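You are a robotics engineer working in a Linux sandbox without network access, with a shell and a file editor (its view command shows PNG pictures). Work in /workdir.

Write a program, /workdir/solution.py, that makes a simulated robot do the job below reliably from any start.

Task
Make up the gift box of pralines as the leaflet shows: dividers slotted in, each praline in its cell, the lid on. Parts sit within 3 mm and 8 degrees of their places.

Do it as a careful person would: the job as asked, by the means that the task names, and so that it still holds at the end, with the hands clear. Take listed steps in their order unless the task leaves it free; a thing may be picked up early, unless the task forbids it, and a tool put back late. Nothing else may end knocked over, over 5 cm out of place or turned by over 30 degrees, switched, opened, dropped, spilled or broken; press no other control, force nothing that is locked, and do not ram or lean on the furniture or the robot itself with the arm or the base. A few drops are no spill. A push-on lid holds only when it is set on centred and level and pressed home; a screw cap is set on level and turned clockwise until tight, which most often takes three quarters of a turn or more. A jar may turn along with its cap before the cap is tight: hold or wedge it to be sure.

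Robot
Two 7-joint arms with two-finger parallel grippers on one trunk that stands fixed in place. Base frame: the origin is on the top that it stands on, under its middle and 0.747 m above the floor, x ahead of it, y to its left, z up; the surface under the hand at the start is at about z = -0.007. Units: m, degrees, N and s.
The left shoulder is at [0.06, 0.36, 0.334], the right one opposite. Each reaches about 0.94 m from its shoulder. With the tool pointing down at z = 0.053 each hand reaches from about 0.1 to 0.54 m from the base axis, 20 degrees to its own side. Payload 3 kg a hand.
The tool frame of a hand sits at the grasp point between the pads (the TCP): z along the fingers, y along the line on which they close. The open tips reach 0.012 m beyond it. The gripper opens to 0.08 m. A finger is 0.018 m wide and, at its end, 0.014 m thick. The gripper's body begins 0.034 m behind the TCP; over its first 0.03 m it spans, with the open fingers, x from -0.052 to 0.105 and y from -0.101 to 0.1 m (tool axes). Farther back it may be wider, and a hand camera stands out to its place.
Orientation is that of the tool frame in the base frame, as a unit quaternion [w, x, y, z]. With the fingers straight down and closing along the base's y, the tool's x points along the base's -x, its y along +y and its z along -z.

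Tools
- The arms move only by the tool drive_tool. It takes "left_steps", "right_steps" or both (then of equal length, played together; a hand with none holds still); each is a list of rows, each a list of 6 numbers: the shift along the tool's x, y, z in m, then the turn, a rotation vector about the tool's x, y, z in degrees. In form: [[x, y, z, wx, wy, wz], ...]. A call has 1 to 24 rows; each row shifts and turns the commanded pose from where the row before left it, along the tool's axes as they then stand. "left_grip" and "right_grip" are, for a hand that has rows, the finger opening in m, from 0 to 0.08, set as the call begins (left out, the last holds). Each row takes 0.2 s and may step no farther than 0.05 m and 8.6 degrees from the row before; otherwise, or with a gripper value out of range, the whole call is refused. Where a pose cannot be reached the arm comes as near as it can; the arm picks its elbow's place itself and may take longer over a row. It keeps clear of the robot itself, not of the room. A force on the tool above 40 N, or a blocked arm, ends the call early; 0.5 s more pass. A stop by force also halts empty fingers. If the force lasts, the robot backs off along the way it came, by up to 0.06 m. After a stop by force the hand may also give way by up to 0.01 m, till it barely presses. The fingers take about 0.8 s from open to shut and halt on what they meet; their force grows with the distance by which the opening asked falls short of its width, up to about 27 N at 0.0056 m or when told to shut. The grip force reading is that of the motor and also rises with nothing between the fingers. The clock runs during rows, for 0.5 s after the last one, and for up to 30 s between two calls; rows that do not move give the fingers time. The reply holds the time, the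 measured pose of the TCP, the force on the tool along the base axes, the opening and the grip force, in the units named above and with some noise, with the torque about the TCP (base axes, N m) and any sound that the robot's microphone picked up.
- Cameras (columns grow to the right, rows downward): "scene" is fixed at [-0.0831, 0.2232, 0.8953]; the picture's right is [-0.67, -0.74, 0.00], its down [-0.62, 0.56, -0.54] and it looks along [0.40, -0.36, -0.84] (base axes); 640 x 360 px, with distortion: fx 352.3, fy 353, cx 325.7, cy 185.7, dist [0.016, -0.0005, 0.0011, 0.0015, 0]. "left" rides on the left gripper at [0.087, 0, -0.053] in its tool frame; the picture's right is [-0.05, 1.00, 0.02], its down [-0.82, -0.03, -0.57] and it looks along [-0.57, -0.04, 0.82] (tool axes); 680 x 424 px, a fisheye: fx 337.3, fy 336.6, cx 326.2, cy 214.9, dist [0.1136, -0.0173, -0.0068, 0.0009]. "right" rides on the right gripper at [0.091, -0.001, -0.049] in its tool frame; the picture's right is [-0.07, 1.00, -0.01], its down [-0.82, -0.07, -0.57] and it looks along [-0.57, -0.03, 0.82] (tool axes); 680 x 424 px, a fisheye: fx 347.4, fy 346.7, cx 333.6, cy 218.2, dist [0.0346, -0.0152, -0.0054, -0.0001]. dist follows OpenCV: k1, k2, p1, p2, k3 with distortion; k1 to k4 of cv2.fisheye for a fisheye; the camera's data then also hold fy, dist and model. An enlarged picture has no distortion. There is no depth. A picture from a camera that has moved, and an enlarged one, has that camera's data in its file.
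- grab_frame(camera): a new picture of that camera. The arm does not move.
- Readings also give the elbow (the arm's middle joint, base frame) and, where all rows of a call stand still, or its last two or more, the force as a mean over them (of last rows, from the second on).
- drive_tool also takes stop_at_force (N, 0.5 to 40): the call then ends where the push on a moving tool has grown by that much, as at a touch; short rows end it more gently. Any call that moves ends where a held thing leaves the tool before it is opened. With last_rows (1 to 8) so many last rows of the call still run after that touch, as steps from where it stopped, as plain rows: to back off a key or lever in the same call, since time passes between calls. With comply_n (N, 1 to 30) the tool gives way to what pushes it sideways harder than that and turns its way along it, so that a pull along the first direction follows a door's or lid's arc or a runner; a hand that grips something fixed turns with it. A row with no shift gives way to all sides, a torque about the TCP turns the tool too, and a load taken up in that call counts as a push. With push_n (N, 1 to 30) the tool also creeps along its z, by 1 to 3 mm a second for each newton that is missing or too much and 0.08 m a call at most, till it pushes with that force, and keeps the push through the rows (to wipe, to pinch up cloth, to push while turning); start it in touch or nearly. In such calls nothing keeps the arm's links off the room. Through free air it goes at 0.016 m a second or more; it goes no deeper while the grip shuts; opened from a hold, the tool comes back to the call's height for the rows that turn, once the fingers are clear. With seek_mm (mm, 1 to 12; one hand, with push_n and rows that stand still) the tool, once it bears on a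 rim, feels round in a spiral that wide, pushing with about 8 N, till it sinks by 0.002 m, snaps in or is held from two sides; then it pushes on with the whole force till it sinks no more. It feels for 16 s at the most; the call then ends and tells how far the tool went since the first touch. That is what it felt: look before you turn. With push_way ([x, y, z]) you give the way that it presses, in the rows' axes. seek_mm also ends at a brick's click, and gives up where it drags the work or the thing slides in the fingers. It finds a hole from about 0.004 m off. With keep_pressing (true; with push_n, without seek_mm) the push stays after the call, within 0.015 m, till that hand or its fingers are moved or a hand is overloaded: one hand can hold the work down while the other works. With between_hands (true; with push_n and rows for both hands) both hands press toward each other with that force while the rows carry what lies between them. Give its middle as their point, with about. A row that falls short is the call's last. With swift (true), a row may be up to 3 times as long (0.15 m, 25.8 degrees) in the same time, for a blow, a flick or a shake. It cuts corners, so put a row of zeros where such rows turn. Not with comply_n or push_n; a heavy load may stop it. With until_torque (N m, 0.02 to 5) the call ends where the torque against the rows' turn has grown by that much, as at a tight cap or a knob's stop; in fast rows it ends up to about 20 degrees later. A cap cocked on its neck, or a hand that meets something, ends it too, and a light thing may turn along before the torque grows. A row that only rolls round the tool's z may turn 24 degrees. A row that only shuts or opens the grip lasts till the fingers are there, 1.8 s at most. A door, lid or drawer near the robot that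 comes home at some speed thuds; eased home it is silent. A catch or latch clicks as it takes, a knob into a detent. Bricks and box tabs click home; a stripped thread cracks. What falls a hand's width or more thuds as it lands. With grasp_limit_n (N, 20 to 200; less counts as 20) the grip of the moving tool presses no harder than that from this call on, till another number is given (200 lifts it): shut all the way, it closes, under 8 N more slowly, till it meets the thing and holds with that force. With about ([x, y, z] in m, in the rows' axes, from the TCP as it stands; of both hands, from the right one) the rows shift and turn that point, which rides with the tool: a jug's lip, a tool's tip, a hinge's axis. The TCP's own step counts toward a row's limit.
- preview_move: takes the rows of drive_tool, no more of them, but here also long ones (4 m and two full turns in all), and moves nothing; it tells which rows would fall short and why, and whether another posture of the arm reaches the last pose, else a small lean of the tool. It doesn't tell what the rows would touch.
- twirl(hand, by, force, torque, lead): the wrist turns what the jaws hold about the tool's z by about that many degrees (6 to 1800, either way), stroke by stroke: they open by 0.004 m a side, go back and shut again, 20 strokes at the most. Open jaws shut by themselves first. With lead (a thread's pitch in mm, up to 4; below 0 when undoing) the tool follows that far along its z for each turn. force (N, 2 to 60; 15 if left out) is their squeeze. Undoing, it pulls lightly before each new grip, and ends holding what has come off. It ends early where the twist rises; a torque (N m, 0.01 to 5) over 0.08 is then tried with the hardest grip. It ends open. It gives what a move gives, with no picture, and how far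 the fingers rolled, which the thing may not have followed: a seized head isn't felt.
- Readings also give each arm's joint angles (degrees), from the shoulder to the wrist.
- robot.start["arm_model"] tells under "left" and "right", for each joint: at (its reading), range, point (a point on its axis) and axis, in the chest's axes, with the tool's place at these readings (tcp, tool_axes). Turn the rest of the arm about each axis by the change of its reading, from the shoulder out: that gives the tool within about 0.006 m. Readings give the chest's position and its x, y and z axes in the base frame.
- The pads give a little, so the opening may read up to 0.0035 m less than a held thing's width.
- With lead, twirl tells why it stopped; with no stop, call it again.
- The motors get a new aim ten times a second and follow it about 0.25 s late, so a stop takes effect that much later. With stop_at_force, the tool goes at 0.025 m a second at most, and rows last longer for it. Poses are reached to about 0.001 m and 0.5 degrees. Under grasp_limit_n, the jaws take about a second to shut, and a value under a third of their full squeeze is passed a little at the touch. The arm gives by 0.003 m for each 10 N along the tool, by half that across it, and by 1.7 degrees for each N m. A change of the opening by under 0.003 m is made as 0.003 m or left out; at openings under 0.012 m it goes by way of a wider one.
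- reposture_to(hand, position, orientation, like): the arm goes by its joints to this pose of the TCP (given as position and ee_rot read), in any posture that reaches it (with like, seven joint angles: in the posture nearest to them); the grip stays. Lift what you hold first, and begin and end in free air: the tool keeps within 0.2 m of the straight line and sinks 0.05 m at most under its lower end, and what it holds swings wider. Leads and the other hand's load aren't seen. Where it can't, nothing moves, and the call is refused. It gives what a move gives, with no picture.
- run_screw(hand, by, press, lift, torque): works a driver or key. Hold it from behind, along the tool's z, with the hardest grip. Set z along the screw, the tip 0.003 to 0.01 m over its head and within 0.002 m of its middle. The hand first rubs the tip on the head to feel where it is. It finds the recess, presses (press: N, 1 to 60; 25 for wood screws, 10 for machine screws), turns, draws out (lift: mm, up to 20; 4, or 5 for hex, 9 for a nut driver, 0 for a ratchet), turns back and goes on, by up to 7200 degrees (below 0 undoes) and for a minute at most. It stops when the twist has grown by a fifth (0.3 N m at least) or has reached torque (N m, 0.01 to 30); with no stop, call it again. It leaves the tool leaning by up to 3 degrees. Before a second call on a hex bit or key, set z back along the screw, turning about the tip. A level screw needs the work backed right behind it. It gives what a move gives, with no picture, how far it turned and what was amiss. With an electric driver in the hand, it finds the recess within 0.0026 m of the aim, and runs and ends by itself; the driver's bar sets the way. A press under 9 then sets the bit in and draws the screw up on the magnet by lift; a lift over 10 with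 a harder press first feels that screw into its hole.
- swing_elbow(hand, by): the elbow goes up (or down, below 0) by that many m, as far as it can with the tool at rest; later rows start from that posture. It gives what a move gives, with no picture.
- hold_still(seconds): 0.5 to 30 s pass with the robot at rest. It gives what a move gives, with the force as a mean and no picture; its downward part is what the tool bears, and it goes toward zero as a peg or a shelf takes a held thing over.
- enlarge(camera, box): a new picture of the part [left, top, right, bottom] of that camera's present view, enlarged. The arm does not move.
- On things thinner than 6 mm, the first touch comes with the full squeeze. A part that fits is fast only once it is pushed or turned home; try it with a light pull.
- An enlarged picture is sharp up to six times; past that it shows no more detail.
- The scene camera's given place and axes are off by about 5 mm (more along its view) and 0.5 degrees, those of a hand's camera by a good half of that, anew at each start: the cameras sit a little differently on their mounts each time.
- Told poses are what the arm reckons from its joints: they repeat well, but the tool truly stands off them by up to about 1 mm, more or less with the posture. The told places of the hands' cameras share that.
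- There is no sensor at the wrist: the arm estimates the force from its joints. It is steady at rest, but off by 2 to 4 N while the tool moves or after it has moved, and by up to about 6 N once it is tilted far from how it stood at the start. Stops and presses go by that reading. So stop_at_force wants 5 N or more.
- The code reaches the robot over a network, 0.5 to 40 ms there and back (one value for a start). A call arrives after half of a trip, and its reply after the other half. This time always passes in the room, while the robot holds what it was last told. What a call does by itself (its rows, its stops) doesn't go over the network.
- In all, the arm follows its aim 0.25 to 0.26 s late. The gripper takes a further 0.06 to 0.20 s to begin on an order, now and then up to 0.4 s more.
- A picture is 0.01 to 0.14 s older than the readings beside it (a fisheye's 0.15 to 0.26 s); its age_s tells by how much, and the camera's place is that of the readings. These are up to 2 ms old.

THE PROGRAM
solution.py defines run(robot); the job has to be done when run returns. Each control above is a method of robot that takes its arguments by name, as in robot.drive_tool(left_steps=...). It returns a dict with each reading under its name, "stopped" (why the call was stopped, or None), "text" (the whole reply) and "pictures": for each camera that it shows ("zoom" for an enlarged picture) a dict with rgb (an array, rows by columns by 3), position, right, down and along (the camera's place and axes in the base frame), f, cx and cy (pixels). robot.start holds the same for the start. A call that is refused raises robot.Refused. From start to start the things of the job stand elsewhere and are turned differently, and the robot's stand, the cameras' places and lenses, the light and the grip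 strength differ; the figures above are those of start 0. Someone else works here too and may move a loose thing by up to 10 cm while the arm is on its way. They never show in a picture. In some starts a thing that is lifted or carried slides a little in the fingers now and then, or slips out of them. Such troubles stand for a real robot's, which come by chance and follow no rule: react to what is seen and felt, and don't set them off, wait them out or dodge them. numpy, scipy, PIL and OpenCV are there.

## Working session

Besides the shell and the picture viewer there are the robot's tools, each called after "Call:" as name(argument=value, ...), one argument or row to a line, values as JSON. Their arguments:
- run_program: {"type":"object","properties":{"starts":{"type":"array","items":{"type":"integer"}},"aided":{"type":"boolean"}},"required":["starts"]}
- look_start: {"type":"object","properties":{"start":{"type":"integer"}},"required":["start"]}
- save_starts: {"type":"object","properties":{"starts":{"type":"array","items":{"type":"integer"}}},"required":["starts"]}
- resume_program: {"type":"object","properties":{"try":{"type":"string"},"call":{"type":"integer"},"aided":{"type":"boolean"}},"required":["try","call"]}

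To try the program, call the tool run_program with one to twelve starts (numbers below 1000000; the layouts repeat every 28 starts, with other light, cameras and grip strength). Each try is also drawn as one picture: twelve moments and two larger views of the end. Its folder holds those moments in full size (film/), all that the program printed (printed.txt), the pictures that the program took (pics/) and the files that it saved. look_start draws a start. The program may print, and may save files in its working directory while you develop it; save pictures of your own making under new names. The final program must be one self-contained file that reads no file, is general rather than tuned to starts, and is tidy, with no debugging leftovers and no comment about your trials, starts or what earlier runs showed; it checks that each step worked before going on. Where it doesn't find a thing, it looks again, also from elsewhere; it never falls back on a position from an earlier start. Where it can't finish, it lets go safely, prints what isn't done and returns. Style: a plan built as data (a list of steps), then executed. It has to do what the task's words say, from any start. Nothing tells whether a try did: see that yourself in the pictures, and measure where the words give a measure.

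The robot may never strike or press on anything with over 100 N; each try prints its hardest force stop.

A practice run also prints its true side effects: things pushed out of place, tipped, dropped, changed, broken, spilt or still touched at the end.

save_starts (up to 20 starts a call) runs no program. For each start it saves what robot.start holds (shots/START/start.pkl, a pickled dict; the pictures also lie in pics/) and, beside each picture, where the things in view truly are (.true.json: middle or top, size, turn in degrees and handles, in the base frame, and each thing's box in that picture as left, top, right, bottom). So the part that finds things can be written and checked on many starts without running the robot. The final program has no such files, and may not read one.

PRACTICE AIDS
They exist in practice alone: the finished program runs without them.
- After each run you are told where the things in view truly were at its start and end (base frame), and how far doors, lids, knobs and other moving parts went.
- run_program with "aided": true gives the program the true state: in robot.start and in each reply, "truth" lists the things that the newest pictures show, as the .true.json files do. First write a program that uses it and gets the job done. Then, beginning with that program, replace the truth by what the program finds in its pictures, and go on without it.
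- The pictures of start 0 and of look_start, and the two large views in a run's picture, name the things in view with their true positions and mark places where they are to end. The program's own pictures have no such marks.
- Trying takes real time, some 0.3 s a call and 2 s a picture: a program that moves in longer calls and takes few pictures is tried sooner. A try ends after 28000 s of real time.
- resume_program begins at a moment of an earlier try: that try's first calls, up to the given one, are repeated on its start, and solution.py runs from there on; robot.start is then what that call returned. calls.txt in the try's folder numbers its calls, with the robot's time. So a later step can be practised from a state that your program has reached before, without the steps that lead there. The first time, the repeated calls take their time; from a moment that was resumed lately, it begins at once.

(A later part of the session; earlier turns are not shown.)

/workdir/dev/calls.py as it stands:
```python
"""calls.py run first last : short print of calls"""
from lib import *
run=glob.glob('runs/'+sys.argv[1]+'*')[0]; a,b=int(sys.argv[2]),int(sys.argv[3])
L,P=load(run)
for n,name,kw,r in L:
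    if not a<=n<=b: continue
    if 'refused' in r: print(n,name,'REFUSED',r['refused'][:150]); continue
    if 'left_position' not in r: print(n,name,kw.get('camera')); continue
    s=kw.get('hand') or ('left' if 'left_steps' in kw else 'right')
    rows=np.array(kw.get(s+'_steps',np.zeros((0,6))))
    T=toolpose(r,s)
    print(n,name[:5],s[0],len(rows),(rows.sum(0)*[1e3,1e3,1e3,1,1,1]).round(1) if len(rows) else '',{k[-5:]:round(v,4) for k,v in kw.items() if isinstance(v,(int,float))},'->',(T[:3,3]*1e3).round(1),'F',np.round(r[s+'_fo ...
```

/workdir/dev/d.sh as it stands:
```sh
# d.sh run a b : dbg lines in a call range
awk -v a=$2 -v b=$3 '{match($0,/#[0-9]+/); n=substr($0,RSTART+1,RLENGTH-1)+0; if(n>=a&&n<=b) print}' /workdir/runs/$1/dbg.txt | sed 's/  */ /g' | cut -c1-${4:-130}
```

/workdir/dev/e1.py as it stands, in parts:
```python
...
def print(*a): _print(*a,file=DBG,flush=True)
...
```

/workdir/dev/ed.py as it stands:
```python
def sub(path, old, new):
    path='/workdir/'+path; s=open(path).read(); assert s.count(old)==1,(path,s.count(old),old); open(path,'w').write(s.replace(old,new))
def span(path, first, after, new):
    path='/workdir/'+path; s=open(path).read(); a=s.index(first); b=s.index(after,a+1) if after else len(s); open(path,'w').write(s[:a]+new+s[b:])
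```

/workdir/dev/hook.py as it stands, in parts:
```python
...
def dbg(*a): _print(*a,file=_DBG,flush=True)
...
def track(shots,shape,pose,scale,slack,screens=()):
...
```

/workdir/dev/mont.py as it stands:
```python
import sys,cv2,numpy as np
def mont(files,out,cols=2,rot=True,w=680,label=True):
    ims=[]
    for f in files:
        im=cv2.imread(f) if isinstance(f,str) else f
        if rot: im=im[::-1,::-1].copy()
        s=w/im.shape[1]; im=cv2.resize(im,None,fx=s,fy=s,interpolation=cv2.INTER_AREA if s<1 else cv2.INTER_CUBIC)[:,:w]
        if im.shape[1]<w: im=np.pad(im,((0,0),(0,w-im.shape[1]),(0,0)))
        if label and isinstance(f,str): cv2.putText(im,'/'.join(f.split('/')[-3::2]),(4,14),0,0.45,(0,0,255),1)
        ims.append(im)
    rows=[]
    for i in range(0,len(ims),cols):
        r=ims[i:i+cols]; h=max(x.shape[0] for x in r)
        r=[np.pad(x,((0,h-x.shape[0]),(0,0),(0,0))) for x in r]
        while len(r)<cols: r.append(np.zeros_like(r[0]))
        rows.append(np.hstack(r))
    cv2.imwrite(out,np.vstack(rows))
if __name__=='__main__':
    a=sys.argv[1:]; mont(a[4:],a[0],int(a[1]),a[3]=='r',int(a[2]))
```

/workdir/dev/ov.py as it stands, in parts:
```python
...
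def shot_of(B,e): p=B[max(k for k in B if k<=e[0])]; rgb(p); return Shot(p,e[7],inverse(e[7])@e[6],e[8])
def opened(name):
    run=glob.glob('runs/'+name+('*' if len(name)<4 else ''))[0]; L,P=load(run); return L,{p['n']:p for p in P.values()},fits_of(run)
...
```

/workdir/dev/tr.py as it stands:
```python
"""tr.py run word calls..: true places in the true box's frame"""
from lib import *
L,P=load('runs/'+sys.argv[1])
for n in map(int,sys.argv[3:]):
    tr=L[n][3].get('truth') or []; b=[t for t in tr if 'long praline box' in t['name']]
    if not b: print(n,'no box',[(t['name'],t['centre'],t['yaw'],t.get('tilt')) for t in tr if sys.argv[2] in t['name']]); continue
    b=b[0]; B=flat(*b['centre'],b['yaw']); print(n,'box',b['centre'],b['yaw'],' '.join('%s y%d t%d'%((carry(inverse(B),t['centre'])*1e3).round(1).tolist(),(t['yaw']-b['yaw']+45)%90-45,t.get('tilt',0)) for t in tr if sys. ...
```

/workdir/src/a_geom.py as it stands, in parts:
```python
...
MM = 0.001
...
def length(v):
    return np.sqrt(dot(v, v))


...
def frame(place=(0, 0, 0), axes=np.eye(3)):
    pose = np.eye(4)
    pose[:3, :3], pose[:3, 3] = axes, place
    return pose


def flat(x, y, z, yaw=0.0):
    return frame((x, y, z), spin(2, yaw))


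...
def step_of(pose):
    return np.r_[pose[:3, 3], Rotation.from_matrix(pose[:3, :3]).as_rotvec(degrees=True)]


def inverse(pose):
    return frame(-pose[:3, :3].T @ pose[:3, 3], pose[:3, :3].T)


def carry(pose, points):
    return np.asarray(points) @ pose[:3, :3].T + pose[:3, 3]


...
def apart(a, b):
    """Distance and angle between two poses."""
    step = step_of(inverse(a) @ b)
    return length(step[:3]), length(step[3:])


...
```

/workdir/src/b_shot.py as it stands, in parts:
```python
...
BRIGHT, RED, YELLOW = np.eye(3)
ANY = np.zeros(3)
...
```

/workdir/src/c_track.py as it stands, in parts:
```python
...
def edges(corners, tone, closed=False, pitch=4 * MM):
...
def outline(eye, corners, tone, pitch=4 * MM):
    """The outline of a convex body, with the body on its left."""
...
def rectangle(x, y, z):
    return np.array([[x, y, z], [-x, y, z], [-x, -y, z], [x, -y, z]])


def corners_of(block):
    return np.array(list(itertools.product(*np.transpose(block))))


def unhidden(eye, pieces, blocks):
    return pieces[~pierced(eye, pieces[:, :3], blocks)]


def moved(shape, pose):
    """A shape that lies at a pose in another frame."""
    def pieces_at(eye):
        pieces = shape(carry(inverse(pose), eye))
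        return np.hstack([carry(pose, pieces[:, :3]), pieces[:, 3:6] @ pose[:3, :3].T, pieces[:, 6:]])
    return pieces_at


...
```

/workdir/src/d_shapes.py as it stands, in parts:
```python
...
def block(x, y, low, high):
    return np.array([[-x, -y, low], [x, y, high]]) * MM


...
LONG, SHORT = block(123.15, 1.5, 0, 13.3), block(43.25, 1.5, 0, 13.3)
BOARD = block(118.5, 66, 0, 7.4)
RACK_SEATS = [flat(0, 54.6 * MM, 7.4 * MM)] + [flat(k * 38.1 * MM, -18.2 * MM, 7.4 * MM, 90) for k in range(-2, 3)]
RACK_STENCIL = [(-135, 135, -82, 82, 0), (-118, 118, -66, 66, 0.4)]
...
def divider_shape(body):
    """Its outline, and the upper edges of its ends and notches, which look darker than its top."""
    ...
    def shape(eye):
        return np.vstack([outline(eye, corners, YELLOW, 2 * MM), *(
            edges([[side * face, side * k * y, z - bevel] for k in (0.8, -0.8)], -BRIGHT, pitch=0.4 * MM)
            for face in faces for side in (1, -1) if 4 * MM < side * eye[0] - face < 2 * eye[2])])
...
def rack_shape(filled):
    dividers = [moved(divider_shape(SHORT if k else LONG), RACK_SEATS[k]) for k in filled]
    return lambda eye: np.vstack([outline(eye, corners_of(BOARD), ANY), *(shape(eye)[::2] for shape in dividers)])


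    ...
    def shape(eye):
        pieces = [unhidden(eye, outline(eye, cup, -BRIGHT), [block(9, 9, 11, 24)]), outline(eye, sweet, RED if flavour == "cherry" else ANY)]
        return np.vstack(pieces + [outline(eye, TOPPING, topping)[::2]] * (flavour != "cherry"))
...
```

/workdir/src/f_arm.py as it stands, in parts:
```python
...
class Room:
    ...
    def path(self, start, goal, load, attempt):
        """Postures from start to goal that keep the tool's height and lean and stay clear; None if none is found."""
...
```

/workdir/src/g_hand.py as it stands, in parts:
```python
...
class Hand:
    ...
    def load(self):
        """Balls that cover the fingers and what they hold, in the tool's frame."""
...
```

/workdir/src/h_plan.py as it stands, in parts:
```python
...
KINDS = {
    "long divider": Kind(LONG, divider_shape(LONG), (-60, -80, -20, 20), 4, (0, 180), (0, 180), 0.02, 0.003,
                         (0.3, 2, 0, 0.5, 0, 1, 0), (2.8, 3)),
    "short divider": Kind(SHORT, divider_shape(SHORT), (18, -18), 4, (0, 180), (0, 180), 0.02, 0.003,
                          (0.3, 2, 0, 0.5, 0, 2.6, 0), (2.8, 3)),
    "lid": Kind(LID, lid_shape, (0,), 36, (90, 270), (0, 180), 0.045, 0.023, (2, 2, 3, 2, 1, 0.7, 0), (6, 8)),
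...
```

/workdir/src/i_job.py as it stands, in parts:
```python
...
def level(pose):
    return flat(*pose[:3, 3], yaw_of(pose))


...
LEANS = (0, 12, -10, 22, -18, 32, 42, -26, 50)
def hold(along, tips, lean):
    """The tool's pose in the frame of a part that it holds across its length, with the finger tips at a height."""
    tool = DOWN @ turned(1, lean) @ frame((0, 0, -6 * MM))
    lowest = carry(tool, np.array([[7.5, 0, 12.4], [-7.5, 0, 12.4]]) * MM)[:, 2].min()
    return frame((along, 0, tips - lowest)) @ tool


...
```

View /workdir/v/a.png

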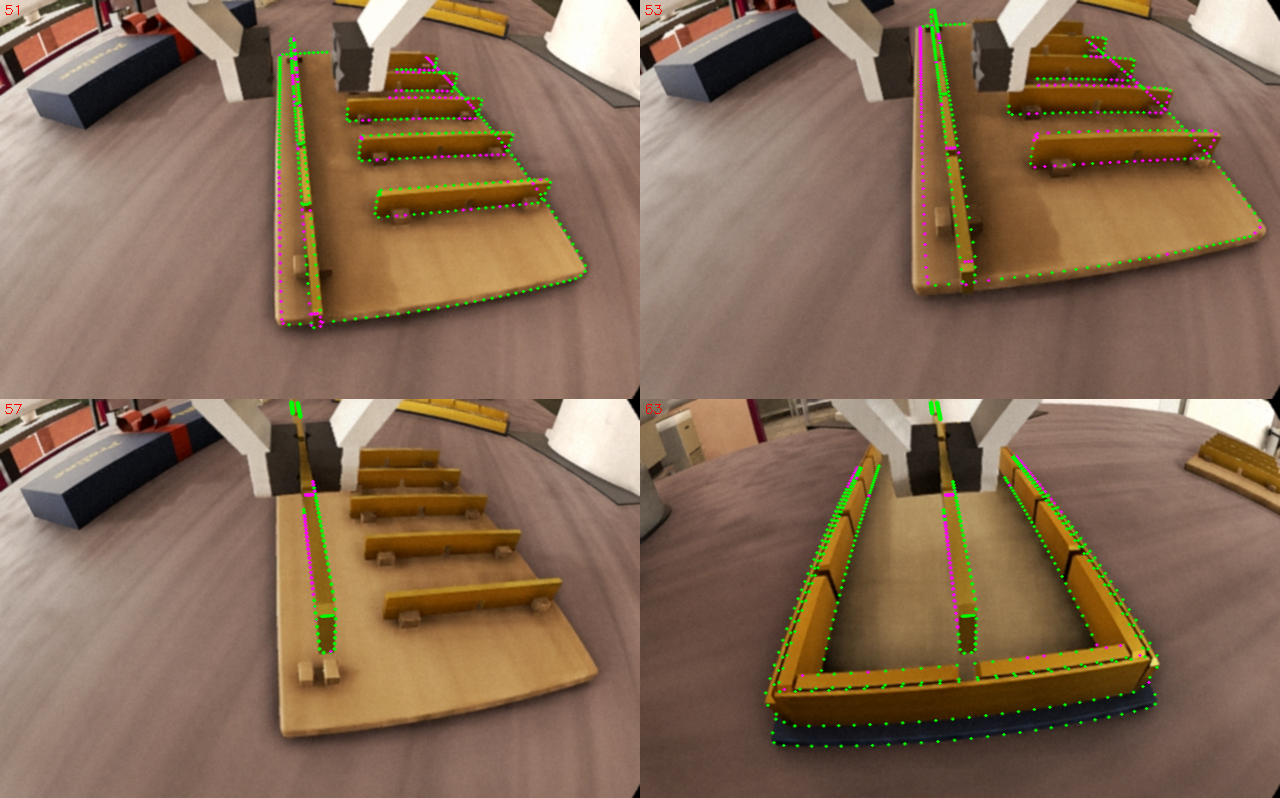

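```bash
cd /workdir; sed -n '/^def rack_shape/,/^def rack_stencil/p' src/d_shapes.py | head -c 900; cat src/c_track.py | sed -n '/^class Trace/,$p' | head -c 5200; cat > dev/t_rk.py <<'E'
"""error of the rack fits at each divider pick, at the divider that is taken"""
from ov import *
for run in sorted(sum((glob.glob('runs/'+a+'*') for a in sys.argv[1:]),[])):
    L,B,F=opened(run[5:]); out=''
    for e in F:
        if e[1]!='see_part' or e[4][2]!=1: continue
        n=e[0]; T=e[7]; P,s=e[5][:2]
        D=[P@frame(S[:3,3]*s,S[:3,:3])@frame((0,0,.00665*s)) for S in RACK_SEATS]; k=np.argmin([abs(carry(inverse(d),T[:3,3])[1])+abs(d[:3,0]@T[:3,1]) for d in D])
        c=[t for t in L[n][3].get('truth') or [] if 'divider' in t['name'] and 'rack' not in t['name'] and length(D[k][:3,3]-t['centre'])<.012]
        if c: d=-carry(inverse(D[k]),c[0]['centre'])*1e3; d[0]*=np.sign(D[k][:3,0]@T[:3,0]); out+=' %s%.0f,%.0f,%.0f/%d'%('L' if k==0 else '',*(d.round()+0),e[5][2]*100)
    print(run[5:],out)
E
python dev/t_rk.py 042 | head -c 2500
```

```text
def rack_shape(filled):
    dividers = [moved(divider_shape(SHORT if k else LONG), RACK_SEATS[k]) for k in filled]
    return lambda eye: np.vstack([outline(eye, corners_of(BOARD), ANY), *(shape(eye)[::2] for shape in dividers)])


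def divided_box_shape(seats):
    dividers = [moved(divider_shape(SHORT), flat(*seat)) for seat in seats]
    return lambda eye: np.vstack([box_shape(eye), *(unhidden(eye, shape(eye)[::3], BOX_SIDES) for shape in dividers)])


def rack_stencil(filled):
class Trace:
    """Pieces of edge as a shot shows them, in pixels, and how they flow as their shape moves."""

    def __init__(self, shot, pieces, placed):
        points, self.shot, self.tones = pieces[:, :3], shot, pieces[:, 6:].astype(np.float32)
        self.middles = shot.pixels(placed(points))
        self.runs = 10 * (shot.pixels(placed(points + 0.1 * pieces[:, 3:6])) - self.middles)
        self.normals = unit(self.runs[:, ::-1] * [1, -1])
        self.flow = 100 * np.stack([shot.pixels(placed(points, 0.01 * e)) - self.middles for e in np.eye(7)], 1)
        self.span = np.sqrt(dot(self.flow, self.flow).sum(1).mean())

    def merits(self, moves, spread):
        """How well each move lays the pieces on edges, in a picture blurred to suit the moves' spread."""
        some = np.random.default_rng(0).permutation(len(self.middles))[:200]
        width = max(0.8, 0.12 * spread * self.span)
        soft = cv2.GaussianBlur(self.shot.tones, (0, 0), 0.7 * width)
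        places = self.middles[some] + np.tensordot(moves, self.flow[some], (1, 1))
        left, right = (cv2.remap(soft, np.float32(places + k * self.normals[some]), None, cv2.INTER_LINEAR, borderMode=cv2.BORDER_REPLICATE)
                       for k in (width, -width))
        step = toned(left - right, self.tones[some])
        return (step / (np.abs(step) + 0.15)).mean(1)

    def profiles(self, reach=10):
        """Across each piece: its flow, the edge strength (0 but at its peaks) and the peaks' offsets."""
        across = np.arange(-reach - 2, reach + 3)
        grid = self.middles[:, None] + across[:, None] * self.normals[:, None]
        colour = sum(self.shot.sample(grid + k * self.runs[:, None], self.shot.smooth) for k in (-0.375, -0.125, 0.125, 0.375)) / 4
        slope = ((colour[:, 2:] - colour[:, :-2]) / (cv2.GaussianBlur(colour, (17, 1), 4)[:, 1:-1] + 25)) @ TONES
        step = toned(slope, self.tones[:, None])
        before, here, after = step[:, :-2], step[:, 1:-1], step[:, 2:]
        peak = (here > before) & (here >= after) & (here > 0)
        offsets = across[2:-2] + np.where(peak, 0.5 * (after - before) / np.maximum(2 * here - before - after, 1e-6), 0)
        return dot(self.flow, self.normals[:, None]), np.where(peak, here ** 2 / (here ** 2 + 0.05 ** 2), 0), offsets


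def likeliest_move(traces):
    """A narrowing random search for the move, in standard deviations, that lays most pieces on edges."""
    dice = np.random.default_rng(0)
    best, spread = np.zeros((1, 7)), 1.3
    while spread * max(trace.span for trace in traces) > 1.5:
        moves = np.vstack([best, best[dice.integers(len(best), size=1200)] + spread * dice.normal(size=(1200, 7))])
        merit = np.mean([trace.merits(moves, spread) for trace in traces], 0) - 0.001 * dot(moves, moves)
        best, spread = moves[np.argsort(-merit)[:25]], 0.62 * spread
    return best[0]


def track(shots, shape, pose, scale, slack, screens=()):
    """Fit a shape near a pose; slack is the doubt in its shift (mm), its turn (degrees) and its scale."""
    slack, move = np.multiply(slack, [MM, MM, MM, 1, 1, 1, 1]), np.zeros(7)

    def placed(points, more=0):
        step = (move + more) * slack
        return carry(pose @ nudge(step), points * scale * (1 + step[6]))

    for stage in range(3):
        drawn = [shape(carry(inverse(pose @ nudge(move * slack)), shot.eye) / scale) for shot in shots]
        seen = [pieces[shot.sees(placed(pieces[:, :3]), screens)] for shot, pieces in zip(shots, drawn)]
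        traces = [Trace(shot, pieces, placed) for shot, pieces in zip(shots, seen) if len(pieces) > 7]
        if not traces:
            return Fit(pose, scale, 0.0, 0.0)
        if stage == 0:
            move = likeliest_move(traces)
            continue
        rates, strength, offsets = map(np.concatenate, zip(*(trace.profiles() for trace in traces)))
        change = np.zeros(7)
        for width in (3.0, 2.5, 2.0, 1.5, 1.2, 1.2)[stage - 1:]:
            support = strength * np.exp(-0.5 * ((offsets - (rates @ change)[:, None]) / width) ** 2)
            weights, found = support.max(1), offsets[np.arange(len(rates)), support.argmax(1)]
            stiffness = rates.T @ (0.3 * weights[:, None] * rates) + np.eye(7)
            change = np.linalg.solve(stiffness, rates.T @ (0.3 * weights * found) - move)
        move = move + change
    return Fit(pose @ nudge(move * slack), scale * (1 + move[6] * slack[6]), weights.mean(), len(rates) / sum(map(len, drawn)))


def search(shot, stencil, z, around, span, yaws):
    """Likely level poses of a thing from its top view: stencil lists (x0, x1, y0, y1, yellowness) in mm."""
    pitch, half = 3 * MM, 56
    points, tones, seen = shot.plan(np.subtract(around[:2], span + half * pitch), np.add(around[:2], span + half * pitch), z, pitch)
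    if seen.sum() < 500:
        return []
    seen = seen.astype(np.float32)
    image = (tones[..., 2] - np.median(tones[seen > 0, 2])) * seen
    y, x = np.mgrid[-3 * half:3 * half + 1, -3 * half:3 * half + 1]
    drawn = np.zeros(x.shape + (2,), np.float32)
    for x0, x1, y0, y1, value in stencil:
        drawn[(x >= x0) & (x <= x1) & (y >= y0) & (y <= y1)] = value, 1
    drawn = cv2.Gaussi042_start43  L0,1,0/58 L0,1,-1/55 0,-1,0/77 0,-1,0/73 0,0,0/69 0,1,0/69 0,-1,0/74 0,-1,0/78 0,-1,0/78 0,-1,0/75 0,-1,0/79 0,-1,0/78
042_start49  L0,1,-1/61 L-1,0,-2/58 1,0,-1/69 0,0,0/69 0,0,0/78 0,0,0/74 0,0,-1/78 0,0,0/74 0,-1,-1/80 0,0,-1/78 1,0,-1/86 0,1,-1/83
042_start50  L0,1,0/67 L0,-1,0/62 1,1,1/82 0,1,1/80 2,0,0/75 2,0,0/70 2,0,0/75 2,0,0/75 0,1,0/85 0,1,0/81 0,1,1/89 0,1,1/89
042_start51  L0,1,1/60 L1,1,1/54 0,-1,1/71 0,-1,1/68 0,0,0/68 1,0,0/67 0,0,0/67 0,0,-1/67 0,0,-1/67 0,0,0/69 1,0,0/80 1,-1,-1/77
042_start60  L1,2,1/47 L0,0,1/48 1,0,2/74 0,0,1/72 0,0,1/76 0,0,1/74 0,0,1/76 0,0,1/76 -1,-1,1/77 -1,-1,0/77 -1,0,1/80 0,0,1/76
042_start61  L1,1,0/63 L1,0,1/58 0,0,1/74 0,-1,1/71 1,0,-1/75 0,0,-1/73 0,0,0/73 0,0,1/70 1,0,0/75 -1,0,-1/72 1,0,0/86 1,0,0/81
042_start66  L1,0,1/58 L-1,0,-1/60 0,0,1/77 0,1,1/77 1,-1,0/80 1,0,0/77 1,0,0/79 1,1,0/77 0,0,0/79 0,0,0/76 1,-1,0/81 0,-1,1/81
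042_start69  L0,0,0/62 L-4,-1,-3/56 0,0,1/74 0,0,1/66 1,1,1/77 1,1,1/76 0,-1,0/76 0,-1,0/71 0,0,0/80 0,0,0/78 1,0,0/84 1,0,0/85
042_start74  L-1,0,0/45 L-1,0,-1/45 0,0,0/61 -1,0,0/59 0,-1,0/67 0,-1,0/62 1,0,0/66 1,0,0/64 1,-1,0/67 1,0,0/63 0,-1,0/67 0,-1,0/63
042_start84  L0,2,2/54 L0,2,2/53 1,0,1/66 1,0,1/62 2,0,1/62 1,0,1/56 1,1,0/66 1,0,0/62 0,1,0/74 0,1,0/73 1,-1,1/82 1,-1,2/81
042_start87  L0,1,-1/61 L0,1,0/64 1,1,0/81 1,1,0/81 1,0,0/80 1,0,0/75 1,0,-1/81 1,0,-1/82 1,1,-1/84 1,1,-1/82 1,1,-1/87 1,1,-1/87
042_start90  L0,1,1/66 L0,2,1/67 2,0,1/75 1,0,1/72 1,0,0/68 1,0,0/67 0,1,0/76 0,1,1/74 0,1,0/84 0,0,0/80 0,-1,1/86 0,0,-1/86
```

```bash
cd /workdir; grep -n "def unhidden" -A12 src/*.py | cut -d- -f3- | head -c 900; grep -n "def hidden\|def blocked\|def sees" -A11 src/*.py | cut -d- -f3- | head -c 1800; cat > dev/t_rk2.py <<'E'
from ov import *
from multiprocessing import Pool
def shapeB(filled,bev=0,grow=0):
    dividers = [moved(divider_shape(SHORT if k else LONG), RACK_SEATS[k]) for k in filled]
    blocks=[carry(RACK_SEATS[k],(SHORT if k else LONG)+np.array([[.3],[-.3]])*MM) for k in filled]
    c=np.vstack([rectangle(118.5+grow,66+grow,z)*MM for z in (bev,7.4-bev)]+[rectangle(118.5+grow-bev,66+grow-bev,z)*MM for z in (0,7.4)])
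    return lambda eye: unhidden(eye,np.vstack([outline(eye, c, ANY), *(shape(eye)[::2] for shape in dividers)]),blocks)
V={'old':rack_shape,'hid':shapeB,'b1':lambda f:shapeB(f,1,.5),'b2':lambda f:shapeB(f,1.5,1),'b3':lambda f:shapeB(f,1.5,.5)}
def one(run):
    L,B,F=opened(run[5:]); out=[]
    for e in F:
        if e[1]!='see_part' or e[4][2]!=1: continue
        n=e[0]; T=e[7]; P,s=e[5][:2]; tr=[t for t in L[n][3].get('truth') or [] if 'gold' in t['name']]
        mid=lambda P,k:P@frame(RACK_SEATS[k][:3,3]*s,RACK_SEATS[k][:3,:3])@frame((0,0,.00665*s))
        k=np.argmin([abs(carry(inverse(mid(P,k)),T[:3,3])[1])+abs(mid(P,k)[:3,0]@T[:3,1]) for k in range(6)])
        if not out: filled=list(range(6)); lastk=k
        if k!=lastk: filled.remove(lastk); lastk=k
        c=[t for t in tr if length(mid(P,k)[:3,3]-t['centre'])<.012]
        if not c: continue
        sh=shot_of(B,e); row=[]
        for v in V.values():
            f=track([sh],v(filled),e[2],s,e[4]); D=mid(f.pose,k); d=-carry(inverse(D),c[0]['centre'])*1e3; d[0]*=np.sign(D[:3,0]@T[:3,0]); row.append([k==0,*d,f.score])
        out.append(row)
    return out
if __name__=='__main__':
    A=np.array(sum(Pool(2).map(one,sorted(glob.glob('runs/042*')+glob.glob('runs/037*')),1),[]))
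    for i,v in enumerate(V):
        for l in (1,0): a=A[A[:,0,0]==l,i]; print(v,'long' if l else 'short',len(a),'mean',a[:,1:].mean(0).round(2),'sd',a[:,1:4].std(0).round(2),'max',np.abs(a[:,1:4]).max(0).round(1),'minscore',a[:,4].min().round(2))
E
time python dev/t_rk2.py | head -c 2500
```

```text
src/c_track.py:36:def unhidden(eye, pieces, blocks):
    return pieces[~pierced(eye, pieces[:, :3], blocks)]


def moved(shape, pose):
    """A shape that lies at a pose in another frame."""
    def pieces_at(eye):
        pieces = shape(carry(inverse(pose), eye))
        return np.hstack([carry(pose, pieces[:, :3]), pieces[:, 3:6] @ pose[:3, :3].T, pieces[:, 6:]])
    return pieces_at


def toned(steps, tones):
src/b_shot.py:65:    def sees(self, points, screens=()):
        pixels = self.pixels(points)
        seen = ((pixels > 3) & (pixels < np.array(self.tones.shape[1::-1]) - 4)).all(-1)
        seen &= unit(points - self.eye) @ self.camera[:3, 2] > 0.55
        for pose, blocks in [*self.screens, *screens]:
            back = inverse(pose)
            seen[seen] = ~pierced(carry(back, self.eye), carry(back, points[seen]), blocks)
        return seen

    def plan(self, low, high, z, pitch):
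        """The picture laid on a level plane: its points, their tones and which of them are seen."""
        x, y = np.meshgrid(np.arange(low[0], high[0], pitch), np.arange(low[1], high[1], pitch))
old long 36 mean [-0.21  0.79  0.02  0.58] sd [0.94 0.76 0.97] max [3.8 2.  2.5] minscore 0.46
old short 178 mean [ 0.36 -0.04  0.25  0.76] sd [0.68 0.52 0.68] max [2.3 1.1 2.3] minscore 0.56
hid long 36 mean [0.03 0.84 0.24 0.59] sd [0.61 0.7  0.89] max [1.7 2.  2. ] minscore 0.46
hid short 178 mean [ 0.36 -0.04  0.25  0.76] sd [0.68 0.52 0.69] max [2.3 1.1 2.3] minscore 0.59
b1 long 36 mean [0.11 0.93 0.31 0.64] sd [0.41 0.51 0.62] max [1.  1.8 1.8] minscore 0.47
b1 short 178 mean [ 0.05 -0.07  0.37  0.76] sd [0.66 0.52 0.58] max [1.9 1.6 2. ] minscore 0.6
b2 long 36 mean [-0.28  0.76 -0.07  0.67] sd [0.39 0.49 0.59] max [1.1 1.6 1.4] minscore 0.49
b2 short 178 mean [-0.38 -0.07  0.14  0.75] sd [0.7  0.57 0.56] max [1.7 1.6 1.6] minscore 0.58
b3 long 36 mean [0.38 0.95 0.48 0.63] sd [0.38 0.54 0.62] max [1.2 1.8 2. ] minscore 0.44
b3 short 178 mean [ 0.11 -0.09  0.68  0.76] sd [0.66 0.49 0.59] max [2.  1.2 2.3] minscore 0.61
real	0m46.687s
user	1m14.702s
sys	0m15.647s
```

```bash
cd /workdir; python - <<'E'
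import re
s=open('dev/t_rk2.py').read()
s=s.replace("V={'old':rack_shape,'hid':shapeB,'b1':lambda f:shapeB(f,1,.5),'b2':lambda f:shapeB(f,1.5,1),'b3':lambda f:shapeB(f,1.5,.5)}","RACK_SEATS[0][1,3]=float(sys.argv[1])*MM\nV={'1.3/.8':lambda f:shapeB(f,1.3,.8),'2/1.2':lambda f:shapeB(f,2,1.2),'2.4/1.5':lambda f:shapeB(f,2.4,1.5)}")
open('dev/t_rk2.py','w').write(s)
E
python dev/t_rk2.py 54.6 | head -c 1200;  python dev/t_rk2.py 53.8 | head -c 1200
```

```text
1.3/.8 long 36 mean [-0.12  0.82  0.11  0.66] sd [0.39 0.52 0.6 ] max [1.  1.7 1.6] minscore 0.48
1.3/.8 short 178 mean [-0.21 -0.06  0.23  0.75] sd [0.68 0.54 0.58] max [1.6 1.6 1.6] minscore 0.58
2/1.2 long 36 mean [-0.27  0.7  -0.14  0.68] sd [0.39 0.51 0.58] max [1.1 1.5 1.4] minscore 0.48
2/1.2 short 178 mean [-0.51 -0.07  0.25  0.75] sd [0.72 0.57 0.58] max [1.9 1.6 1.7] minscore 0.58
2.4/1.5 long 36 mean [-0.45  0.57 -0.32  0.68] sd [0.41 0.5  0.62] max [1.4 1.3 1.6] minscore 0.49
2.4/1.5 short 178 mean [-0.76 -0.06  0.2   0.74] sd [0.81 0.57 0.59] max [2.9 1.7 1.9] minscore 0.58
1.3/.8 long 36 mean [0.04 0.45 0.24 0.69] sd [0.43 0.62 0.72] max [1.1 1.8 1.8] minscore 0.53
1.3/.8 short 178 mean [-0.21 -0.06  0.23  0.75] sd [0.68 0.54 0.58] max [1.6 1.6 1.6] minscore 0.58
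2/1.2 long 36 mean [-0.01  0.37  0.2   0.7 ] sd [0.47 0.62 0.69] max [1.9 1.6 2. ] minscore 0.53
2/1.2 short 178 mean [-0.51 -0.07  0.25  0.75] sd [0.72 0.57 0.58] max [1.9 1.6 1.7] minscore 0.58
2.4/1.5 long 36 mean [-0.2   0.3   0.05  0.71] sd [0.43 0.66 0.72] max [1.  1.5 1.7] minscore 0.54
2.4/1.5 short 178 mean [-0.76 -0.06  0.2   0.74] sd [0.81 0.57 0.59] max [2.9 1.7 1.9] minscore 0.58
```

```bash
cd /workdir/dev; python - <<'E'
from ed import *
sub('src/d_shapes.py','BOARD = block(118.5, 66, 0, 7.4)','BOARD = block(119.3, 66.8, 0, 7.4)')
sub('src/d_shapes.py','flat(0, 54.6 * MM','flat(0, 53.7 * MM')
span('src/d_shapes.py','def rack_shape(filled):','def divided_box_shape','''def rack_shape(filled):
    board = np.vstack([corners_of(BOARD + np.outer((1, -1), bevel) * 1.3 * MM) for bevel in ((1, 1, 0), (0, 0, 1))])
    dividers = [moved(divider_shape(SHORT if k else LONG), RACK_SEATS[k]) for k in filled]
    cores = [carry(RACK_SEATS[k], (SHORT if k else LONG) + [[0.3 * MM], [-0.3 * MM]]) for k in filled]
    return lambda eye: unhidden(eye, np.vstack([outline(eye, board, ANY), *(shape(eye)[::2] for shape in dividers)]), cores)


''')
E
cd /workdir; sh dev/d.sh 042_start90 84 106 100 | grep -v cpu | head -c 1900; python dev/calls.py 042_start90 88 106 | grep force | cut -c1-125; python dev/tr.py 042_start90 "long gold" 89 91 94 96 99 101 106| head -c 900
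```

```text
 #84 see_held [ 0.2 -0.2 0.4 -180. -0. -0.2] score 0.79 share 0.18
 #84 see_held [ -0.8 -0.3 1. -180. 0. -2. ] score 0.85 share 0.17
 #89 see_held [ 0.2 -0.5 0.3 -180. 0.1 -0.1] score 0.72 share 0.18
 #89 see_held [ 0.2 -0.5 -1.5 -179.9 0.2 -4.3] score 0.75 share 0.17
 #89 see_box p [ 209.3 -135. -7.8] yaw 38.94 tilt [-0.04 -0.02] s 1.0194 score 0.89 share 0.49
 #91 see_held [ 0.2 -0.4 0.4 -180. 0.1 -0. ] score 0.71 share 0.18
 #91 see_held [ 0.2 -0.4 -1.5 -179.9 0.1 -4.5] score 0.74 share 0.17
 #91 see_box p [ 209.1 -134.9 -7.9] yaw 38.89 tilt [-0.06 -0.05] s 1.0194 score 0.87 share 0.42
 #94 see_held [ 0.2 -0.1 2.6 -180. 0. -0.7] score 0.59 share 0.18
 #94 see_held [ 0.2 -0.2 0.5 -179.8 0.1 -7.9] score 0.68 share 0.17
 #94 see_box p [ 209.1 -134.8 -7.8] yaw 38.86 tilt [-0.1 -0.04] s 1.0194 score 0.90 share 0.50
 #96 see_held [ 0.2 -0.2 3.1 -180. 0. -0.9] score 0.63 share 0.18
 #96 see_held [ 0.2 -0.2 1.2 -179.9 0.1 -5.8] score 0.66 share 0.17
 #96 see_box p [ 209.1 -135. -8.2] yaw 38.84 tilt [-0.09 -0.05] s 1.0194 score 0.88 share 0.43
 #106 see_box p [ 231. -118.9 -8.5] yaw 38.88 tilt [0.02 0.08] s 1.0194 score 0.80 share 0.62
 #106 check [-0.2 -4.2 0. -0.4 0. 1.6] score 0.81 share 0.56
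!! #106 check: the long divider does not sit in its place
PRINT #106 Setback with the long divider: the long divider does not sit in its place.
92 drive r 21 [ 2.1 -0.2 22.4  0.   3.5  0. ] {'force': 7} -> [273.1 -83.8  18. ] F [-1.  0. -0.] o 0.0023 stopped in row 19 
97 drive r 21 [ 1.8  0.2 22.3  0.   3.6  0. ] {'force': 7} -> [273.8 -84.7  18.1] F [0. 0. 2.] o 0.0023 stopped in row 20 (ri
98 drive r 10 [25.  -0.1  0.3  0.   0.   0. ] {'force': 10} -> [293.1 -69.1  19. ] F [-1. -1. -2.] o 0.0023  
89 box [0.209, -0.135, 0.0] 39.0 [0.0, 0.0, 47.0] y0 t0
91 box [0.209, -0.135, 0.0] 39.0 [-2.7, -1.7, 29.0] y0 t4
94 box [0.209, -0.135, 0.0] 39.0 [-2.7, -1.7, 47.0] y0 t2
96 box [0.209, -0.135, 0.0] 39.0 [-3.4, -1.1, 30.0] y0 t5
99 box [0.231, -0.118, 0.0] 39.0 [-3.4, -1.1, 9.0] y0 t3
101 box [0.231, -0.118, 0.0] 39.0 [-3.4, -1.1, 9.0] y0 t3
106 box [0.231, -0.118, 0.0] 39.0 [-3.4, -1.1, 9.0] y0 t3
```

```bash
cd /workdir; sh dev/d.sh 042_start60 190 207 100 | grep -v cpu | head -c 1100; python dev/calls.py 042_start60 195 207 | grep force | cut -c1-125; python dev/tr.py 042_start60 "short" 207 | head -c 900; python - <<'E'
import sys; sys.path.insert(0,'dev')
from lib import *
L,P=load('runs/042_start60')
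for n,name,kw,r in L:
    if r.get('stopped') and 'force' in r['stopped'] and ('stop_at_force' not in kw or kw['stop_at_force']>9): print(n,name,kw.get('stop_at_force'),r['stopped'][:150])
E
sh dev/d.sh 042_start50 142 166 100 | grep -v cpu | head -c 1900; python dev/calls.py 042_start50 145 167 | grep force | cut -c1-125
```

```text
 #190 see_part p [253.9 431.6 0.5] yaw -86.79 tilt [-0.02 -0.16] s 1.0422 score 0.77 share 0.52
 #194 see_held [ -0.5 -0.3 0.4 -172.9 0.5 -49.5] score 0.58 share 0.65
 #194 see_held [ -0.8 -0.3 0.5 -173.2 0.5 -48.7] score 0.59 share 0.64
 #198 see_held [ -0.5 -0.4 0.4 -173. 0.5 -49.3] score 0.49 share 0.65
 #198 see_held [ -1. -0.5 1.2 -172.3 0.6 -51.5] score 0.51 share 0.64
 #198 see_box p [277.7 128.2 0.2] yaw 58.01 tilt [ 0.07 -0.15] s 1.0422 score 0.64 share 0.82
 #200 see_held [ -0.5 -0.4 0.5 -173. 0.4 -49.3] score 0.47 share 0.65
 #200 see_held [ -1.4 -0.5 1.9 -171.5 0.6 -54.2] score 0.60 share 0.65
 #200 see_box p [277.6 128.2 0.2] yaw 58.05 tilt [-0.04 -0.22] s 1.0422 score 0.71 share 0.86
 #207 see_box p [278.1 129.3 0.9] yaw 58.05 tilt [-0.11 0.48] s 1.0422 score 0.57 share 0.91
 #207 check [-0. -2.7 -0. 0.4 0. -3.5] score 0.63 share 0.82
!! #207 check: the short divider does not sit in its place
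PRINT #207 Setback with the short divider: the short divider does not sit in its place.
201 drive l 17 [-2.8  0.  10.1 -0.1  5.   0. ] {'force': 7} -> [293.7 119.4  39.7] F [-0. -2. -0.] o 0.0027  
202 drive l 16 [-11.1   0.   12.1   0.    5.2   0. ] {'force': 7} -> [295.3 116.5  27.1] F [ 1. -3.  1.] o 0.0029 stopped in 
207 box [0.277, 0.128, 0.008] -122.0 [83.5, 0.3, 2.0] y0 t0 [-83.5, -0.3, 2.0] y0 t0 [41.3, -0.1, 2.0] y0 t0 [-41.3, 0.1, 2.0] y0 t0 [-0.3, -1.4, 9.0] y0 t7
631 drive_tool 20 stopped in row 4 (left hand): the force on the tool changed by as much as was asked; the commanded pose now lies on the row's line, as far along as th
 #143 see_part p [194.3 134.8 -2.5] yaw -96.62 tilt [-0.02 -0.17] s 0.9776 score 0.71 share 0.88
 #147 see_held [ -1.8 -0.2 0.3 -180. -0.1 -0.3] score 0.63 share 0.59
 #147 see_held [ -2.6 -0.2 -1.1 -179.9 0.1 -4.7] score 0.72 share 0.57
 #151 see_held [ -1.8 -0. -0.7 -180. -0.1 0.2] score 0.60 share 0.58
 #151 see_held [ -1.8 -0. -0.8 -180. -0.1 0.5] score 0.60 share 0.58
 #151 see_box p [ 262.9 -173.4 -2.4] yaw 56.34 tilt [-0.07 0.09] s 0.9776 score 0.83 share 0.74
 #153 see_held [ -1.8 0. -0.9 -180. -0. 0.3] score 0.63 share 0.58
 #153 see_held [ -1.8 0.1 -1.8 -180. 0. -1.3] score 0.64 share 0.57
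 #153 see_box p [ 262.9 -173.1 -2.9] yaw 56.32 tilt [-0.1 0.01] s 0.9776 score 0.81 share 0.60
 #157 see_held [ -1.8 0. -0.9 -180. -0.1 0.2] score 0.63 share 0.58
 #157 see_held [ -1.8 0.1 -1.8 -180. -0. -1.4] score 0.62 share 0.57
 #157 see_box p [ 263.4 -173.2 -3. ] yaw 56.26 tilt [-0.11 0.05] s 0.9776 score 0.80 share 0.74
 #159 see_held [ -1.8 0. -0.9 -180. -0.1 0.2] score 0.59 share 0.58
 #159 see_held [ -1.8 0.1 -2.3 -180. -0. -2.1] score 0.60 share 0.57
 #159 see_box p [ 263.1 -172.9 -2.9] yaw 56.21 tilt [-0.05 0.01] s 0.9776 score 0.81 share 0.60
 #163 see_held [ -1.9 0. -0.9 180. 0.1 -0.1] score 0.65 share 0.58
 #163 see_held [ -2.4 0. -1.6 -180. 0. -2.2] score 0.67 share 0.57
 #163 see_box p [ 263.7 -173.2 -3.3] yaw 55.99 tilt [-0.03 -0.1 ] s 0.9776 score 0.79 share 0.75
 #165 see_held [ -1.9 0. -0.9 180. 0.1 -0. ] score 0.67 share 0.58
 #165 see_held [ -2.2 0.1 -1.8 180. -0. 2.2] score 0.68 share 0.57
 #165 see_box p [ 263.6 -173.4 -2.8] yaw 55.93 tilt [-0.06 0.02] s 0.9776 score 0.81 share 0.59
!! #166 place: the short divider did not go down into its place
PRINT #166 Setback with the short divider: the short divider did not go down into its place.
154 drive r 14 [ 3.4 -0.3 13.   0.1  2.9  0. ] {'force': 7} -> [295.8 -99.9  29.1] F [ 1. -0. -1.] o 0.0025  
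155 drive r 13 [-1.4 -0.  13.4 -0.   4.1  0. ] {'force': 7} -> [294.2 -99.4  22.8] F [ 0. -0. -0.] o 0.0025 stopped in row 10
160 drive r 14 [ 3.2 -0.1 12.6  0.   2.9  0. ] {'force': 7} -> [ 293.7 -100.7   28.2] F [ 0. -1. -0.] o 0.0025  
161 drive r 13 [-1.4 -0.  13.4 -0.   4.1  0. ] {'force': 7} -> [ 294.1 -100.7   27.3] F [ 2. -0. -1.] o 0.0025 stopped in row
166 drive r 14 [ 3.5  0.2 12.1 -0.1  3.1  0.1] {'force': 7} -> [296.  -97.8  35.8] F [ 2.  0. -1.] o 0.0025 stopped in row 6 
```

```bash
cd /workdir; python dev/tr.py 042_start50 short 151 153 157 159 165 | head -c 900; for d in runs/042* runs/037*; do awk -v d=$d '/^#[0-9]+ place /{if(c>1)print d,l,c; l=$1" "$3;c=0} /^#[0-9]+ put_in/{c++} END{if(c>1)print d,l,c}' $d/dbg.txt; done; python dev/ov.py 042_start50 2 560 190 60 470 260 143 147 153 159
```

```text
151 box [0.262, -0.173, 0.005] -124.0 [-274.2, -280.2, 6.0] y27 t0 [-241.3, -262.9, 6.0] y27 t0 [-208.4, -245.5, 6.0] y27 t0 [-76.8, -2.4, 49.0] y0 t0 [78.5, -0.1, 2.0] y1 t2
153 box [0.262, -0.173, 0.005] -124.0 [-274.2, -280.2, 6.0] y27 t0 [-241.3, -262.9, 6.0] y27 t0 [-208.4, -245.5, 6.0] y27 t0 [-78.2, -2.1, 25.0] y1 t7 [78.5, -0.1, 2.0] y1 t2
157 box [0.262, -0.173, 0.005] -124.0 [-274.2, -280.2, 6.0] y27 t0 [-241.3, -262.9, 6.0] y27 t0 [-208.4, -245.5, 6.0] y27 t0 [-76.5, -1.0, 46.0] y0 t0 [77.9, 0.7, 2.0] y1 t0
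159 box [0.262, -0.173, 0.005] -124.0 [-274.2, -280.2, 6.0] y27 t0 [-241.3, -262.9, 6.0] y27 t0 [-208.4, -245.5, 6.0] y27 t0 [-76.8, -2.4, 24.0] y0 t7 [77.9, 0.7, 2.0] y1 t0
165 box [0.263, -0.174, 0.005] -124.0 [-274.4, -281.6, 6.0] y27 t0 [-241.5, -264.2, 6.0] y27 t0 [-208.6, -246.9, 6.0] y27 t0 [-81.0, -1.5, 24.0] y0 t7 [78.5, -0.1, 2.0] y0 t0
runs/042_start49 #412 orange 2
runs/042_start50 #148 short 3
runs/042_start50 #169 short 2
runs/042_start69 #58 long 3
runs/042_start69 #77 long 3
runs/042_start90 #85 long 2
runs/037_start32 #164 short 2
runs/037_start32 #275 white 2
runs/037_start33 #213 short 2
runs/037_start33 #368 pistachio 3
runs/037_start33 #387 pistachio 3
runs/037_start33 #441 pistachio 2
runs/037_start33 #469 pistachio 3
runs/037_start33 #488 pistachio 3
runs/037_start33 #553 pistachio 3
runs/037_start33 #574 pistachio 3
runs/037_start33 #625 pistachio 3
runs/037_start33 #643 pistachio 3
runs/037_start33 #692 pistachio 3
runs/037_start33 #710 pistachio 3
runs/037_start46 #206 short 2
```

View /workdir/v/a.png

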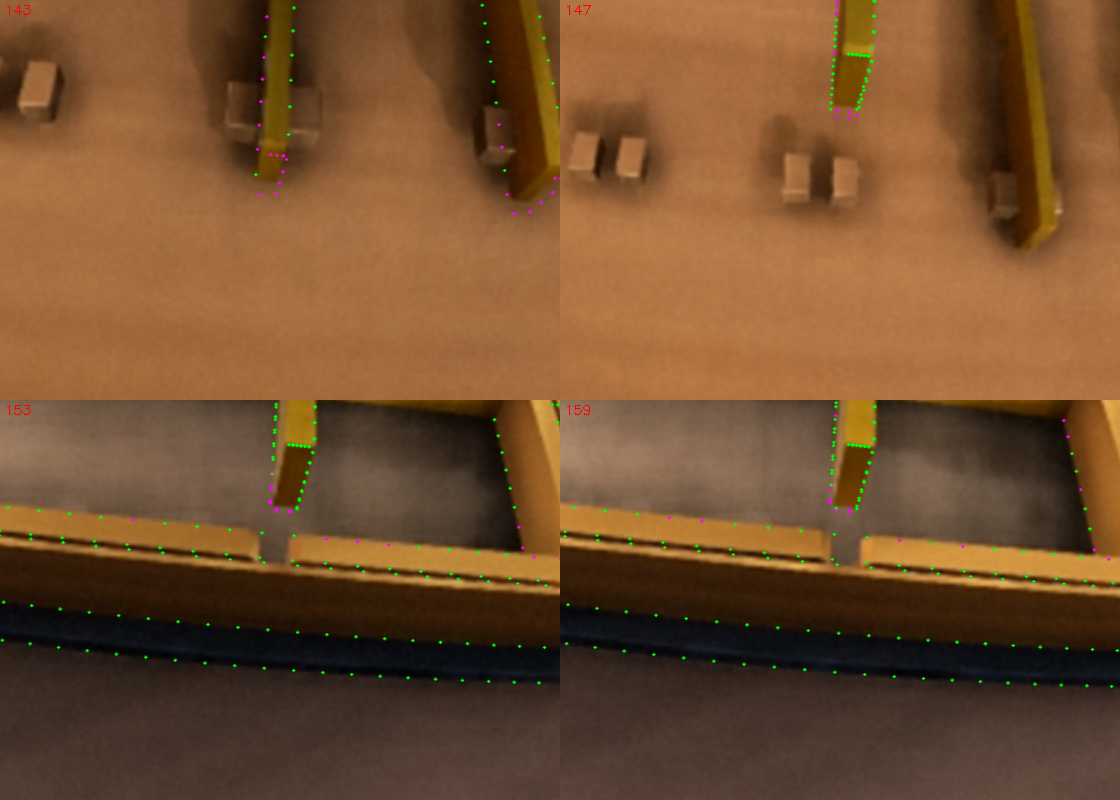

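```bash
cd /workdir; cat > dev/t_th.py <<'E'
from ov import *
from multiprocessing import Pool
def dshape(body,yt,yb):
    x, y, z = body[1]; y=yt*MM
    bevel, faces = (1.5 * MM, [x, 78 * MM, 38 * MM, -2 * MM]) if body is LONG else (0, [x])
    corners = np.vstack([rectangle(x, yb*MM, 0), rectangle(x, y, z - bevel), rectangle(x - bevel, y, z)])
    def shape(eye):
        return np.vstack([outline(eye, corners, YELLOW, 2 * MM), *(
            edges([[side * face, side * k * y, z - bevel] for k in (0.8, -0.8)], -BRIGHT, pitch=0.4 * MM)
            for face in faces for side in (1, -1) if 4 * MM < side * eye[0] - face < 2 * eye[2])])
    return shape
def held(run):
    """(name, along, [entries]) for each divider pick"""
    L,B,F=opened(run[5:]); picks=[(int(l.split()[0][1:]),l.split()[2]) for l in open(run+'/dbg.txt') if l[0]=='#' and l.split()[1]=='pick']
    for (a,nm),(b,_) in zip(picks,picks[1:]+[(1e9,0)]):
        if nm not in('long','short'): continue
        es=[e for e in F if e[1]=='see_held' and a<=e[0]<b][::2]
        if not es: continue
        e=es[0]; c=[t for t in L[e[0]][3].get('truth') or [] if nm+' gold' in t['name'] and abs(carry(inverse(e[7]),t['centre'])[1])<.005 and length(e[7][:3,3]-t['centre'])<.1]
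        if not c: continue
        x=carry(inverse(e[2]),c[0]['centre'])[0]/e[3]*1e3; k=KINDS[nm+' divider']; along=min(k.holds,key=lambda h:abs(h-x))
        yield k,along,es,[shot_of(B,e) for e in es]
V=[(1.5,1.5),(1.4,1.4),(1.3,1.3),(1.2,1.2),(1.5,1.0),(1.4,1.0),(1.3,1.0),(1.4,.6)]
def one(run):
    out=[]
    for k,along,es,shots in held(run):
        row=[]
        for v in V:
            sh=moved(dshape(k.body,*v),flat(along*MM,0,0,180)); P=inverse(es[0][7])@es[0][2]; r=[]
            for e,s in zip(es[:3],shots):
                f=track([s],sh,e[7]@P,e[3],e[4]); P=inverse(e[7])@f.pose; r.append(f.score)
            row.append(np.mean(r))
        out.append([k.body is LONG,*row])
    return out
if __name__=='__main__':
    A=np.array(sum(Pool(2).map(one,sorted(glob.glob('runs/042*')),1),[])); print(V)
    for l in (0,1): print(A[A[:,0]==l,1:].mean(0).round(3))
E
time python dev/t_th.py | head -c 1000
```

```text
[(1.5, 1.5), (1.4, 1.4), (1.3, 1.3), (1.2, 1.2), (1.5, 1.0), (1.4, 1.0), (1.3, 1.0), (1.4, 0.6)]
[0.371 0.403 0.451 0.511 0.387 0.42  0.492 0.431]
[0.362 0.385 0.415 0.459 0.388 0.406 0.446 0.402]
real	0m15.622s
user	0m27.768s
sys	0m0.796s
```

```bash
cd /workdir; python - <<'E'
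s=open('dev/t_th.py').read()
s=s.replace("        yield k,along,es,","        R=(inverse(e[2])@e[7]); g=min((hold(along*MM*e[3],4*MM*e[3],l) for l in LEANS),key=lambda g:apart(inverse(level(g))@g,R)[1]); pv=level(g); along=frame(inverse(pv)[:3,3]/e[3],pv[:3,:3].T)\n        yield k,along,es,")
s=s.replace("flat(along*MM,0,0,180))","along)")
open('dev/t_th.py','w').write(s)
E
python dev/t_th.py | head -c 1000
```

```text
[(1.5, 1.5), (1.4, 1.4), (1.3, 1.3), (1.2, 1.2), (1.5, 1.0), (1.4, 1.0), (1.3, 1.0), (1.4, 0.6)]
[0.654 0.718 0.752 0.745 0.754 0.777 0.764 0.763]
[0.685 0.757 0.787 0.774 0.771 0.792 0.778 0.751]
```

```bash
cd /workdir; sed -i 's/^V=.*/V=[(1.35,1.15),(1.35,1.0),(1.4,1.15),(1.4,.85),(1.45,.85)]/' dev/t_th.py; python dev/t_th.py | head -c 1000; cat > dev/t_th2.py <<'E'
from t_th import *
S=[[.1,.3,2.5,.1,.4,.2,0],[.1,.3,.3,.1,4,.2,0],[.1,.3,2.5,.1,4,.2,0],[2,.3,2.5,.1,4,.2,0]]
def one(run):
    out=[]
    for k,along,es,shots in held(run):
        sh=moved(dshape(k.body,1.38,1.05),along); P=inverse(es[0][7])@es[0][2]
        for i,(e,s) in enumerate(zip(es[:3],shots)):
            f=track([s],sh,e[7]@P,e[3],e[4])
            if i:
                W=[track([s],sh,e[7]@P,e[3],sl) for sl in S]
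                out.append([[k.body is LONG,w.score-f.score,*(step_of(inverse(f.pose)@w.pose)*[1e3,1,1e3,1,1,1])[[0,2,4]]] for w in W])
            P=inverse(e[7])@f.pose
    return out
if __name__=='__main__':
    A=np.array(sum(Pool(2).map(one,sorted(glob.glob('runs/042*')+glob.glob('runs/037*')),1),[]))
    for l in (0,1):
        for j,sl in enumerate(S): a=A[A[:,0,0]==l,j,1:]; print(l,sl,len(a),'gain top',np.sort(a[:,0])[-4:].round(2),'mean',a[:,1:].mean(0).round(1),'sd',a[:,1:].std(0).round(1))
E
python dev/t_th2.py | head -c 1500
```

```text
[(1.35, 1.15), (1.35, 1.0), (1.4, 1.15), (1.4, 0.85), (1.45, 0.85)]
[0.769 0.774 0.769 0.775 0.77 ]
[0.8   0.788 0.8   0.774 0.772]
0 [0.1, 0.3, 2.5, 0.1, 0.4, 0.2, 0] 184 gain top [0.04 0.04 0.12 0.16] mean [0.  0.2 0. ] sd [0.7 0.6 0.1]
0 [0.1, 0.3, 0.3, 0.1, 4, 0.2, 0] 184 gain top [0.04 0.07 0.07 0.1 ] mean [ 0.  -0.1 -0.4] sd [0.7 0.2 1.5]
0 [0.1, 0.3, 2.5, 0.1, 4, 0.2, 0] 184 gain top [0.08 0.08 0.1  0.17] mean [ 0.   0.1 -0.2] sd [0.7 0.7 1.7]
0 [2, 0.3, 2.5, 0.1, 4, 0.2, 0] 184 gain top [0.11 0.13 0.14 0.17] mean [-0.3 -0.2 -0.1] sd [1.3 0.9 1.2]
1 [0.1, 0.3, 2.5, 0.1, 0.4, 0.2, 0] 42 gain top [0.   0.01 0.01 0.05] mean [0.  0.1 0. ] sd [0.2 0.8 0.1]
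1 [0.1, 0.3, 0.3, 0.1, 4, 0.2, 0] 42 gain top [0.02 0.02 0.1  0.11] mean [ 0.  -0.1 -0.4] sd [0.2 0.3 1.2]
1 [0.1, 0.3, 2.5, 0.1, 4, 0.2, 0] 42 gain top [0.03 0.05 0.1  0.12] mean [ 0.   0.2 -0.1] sd [0.2 0.9 1.5]
1 [2, 0.3, 2.5, 0.1, 4, 0.2, 0] 42 gain top [0.05 0.05 0.11 0.12] mean [ 0.1  0.1 -0.2] sd [0.5 0.8 1.6]
```

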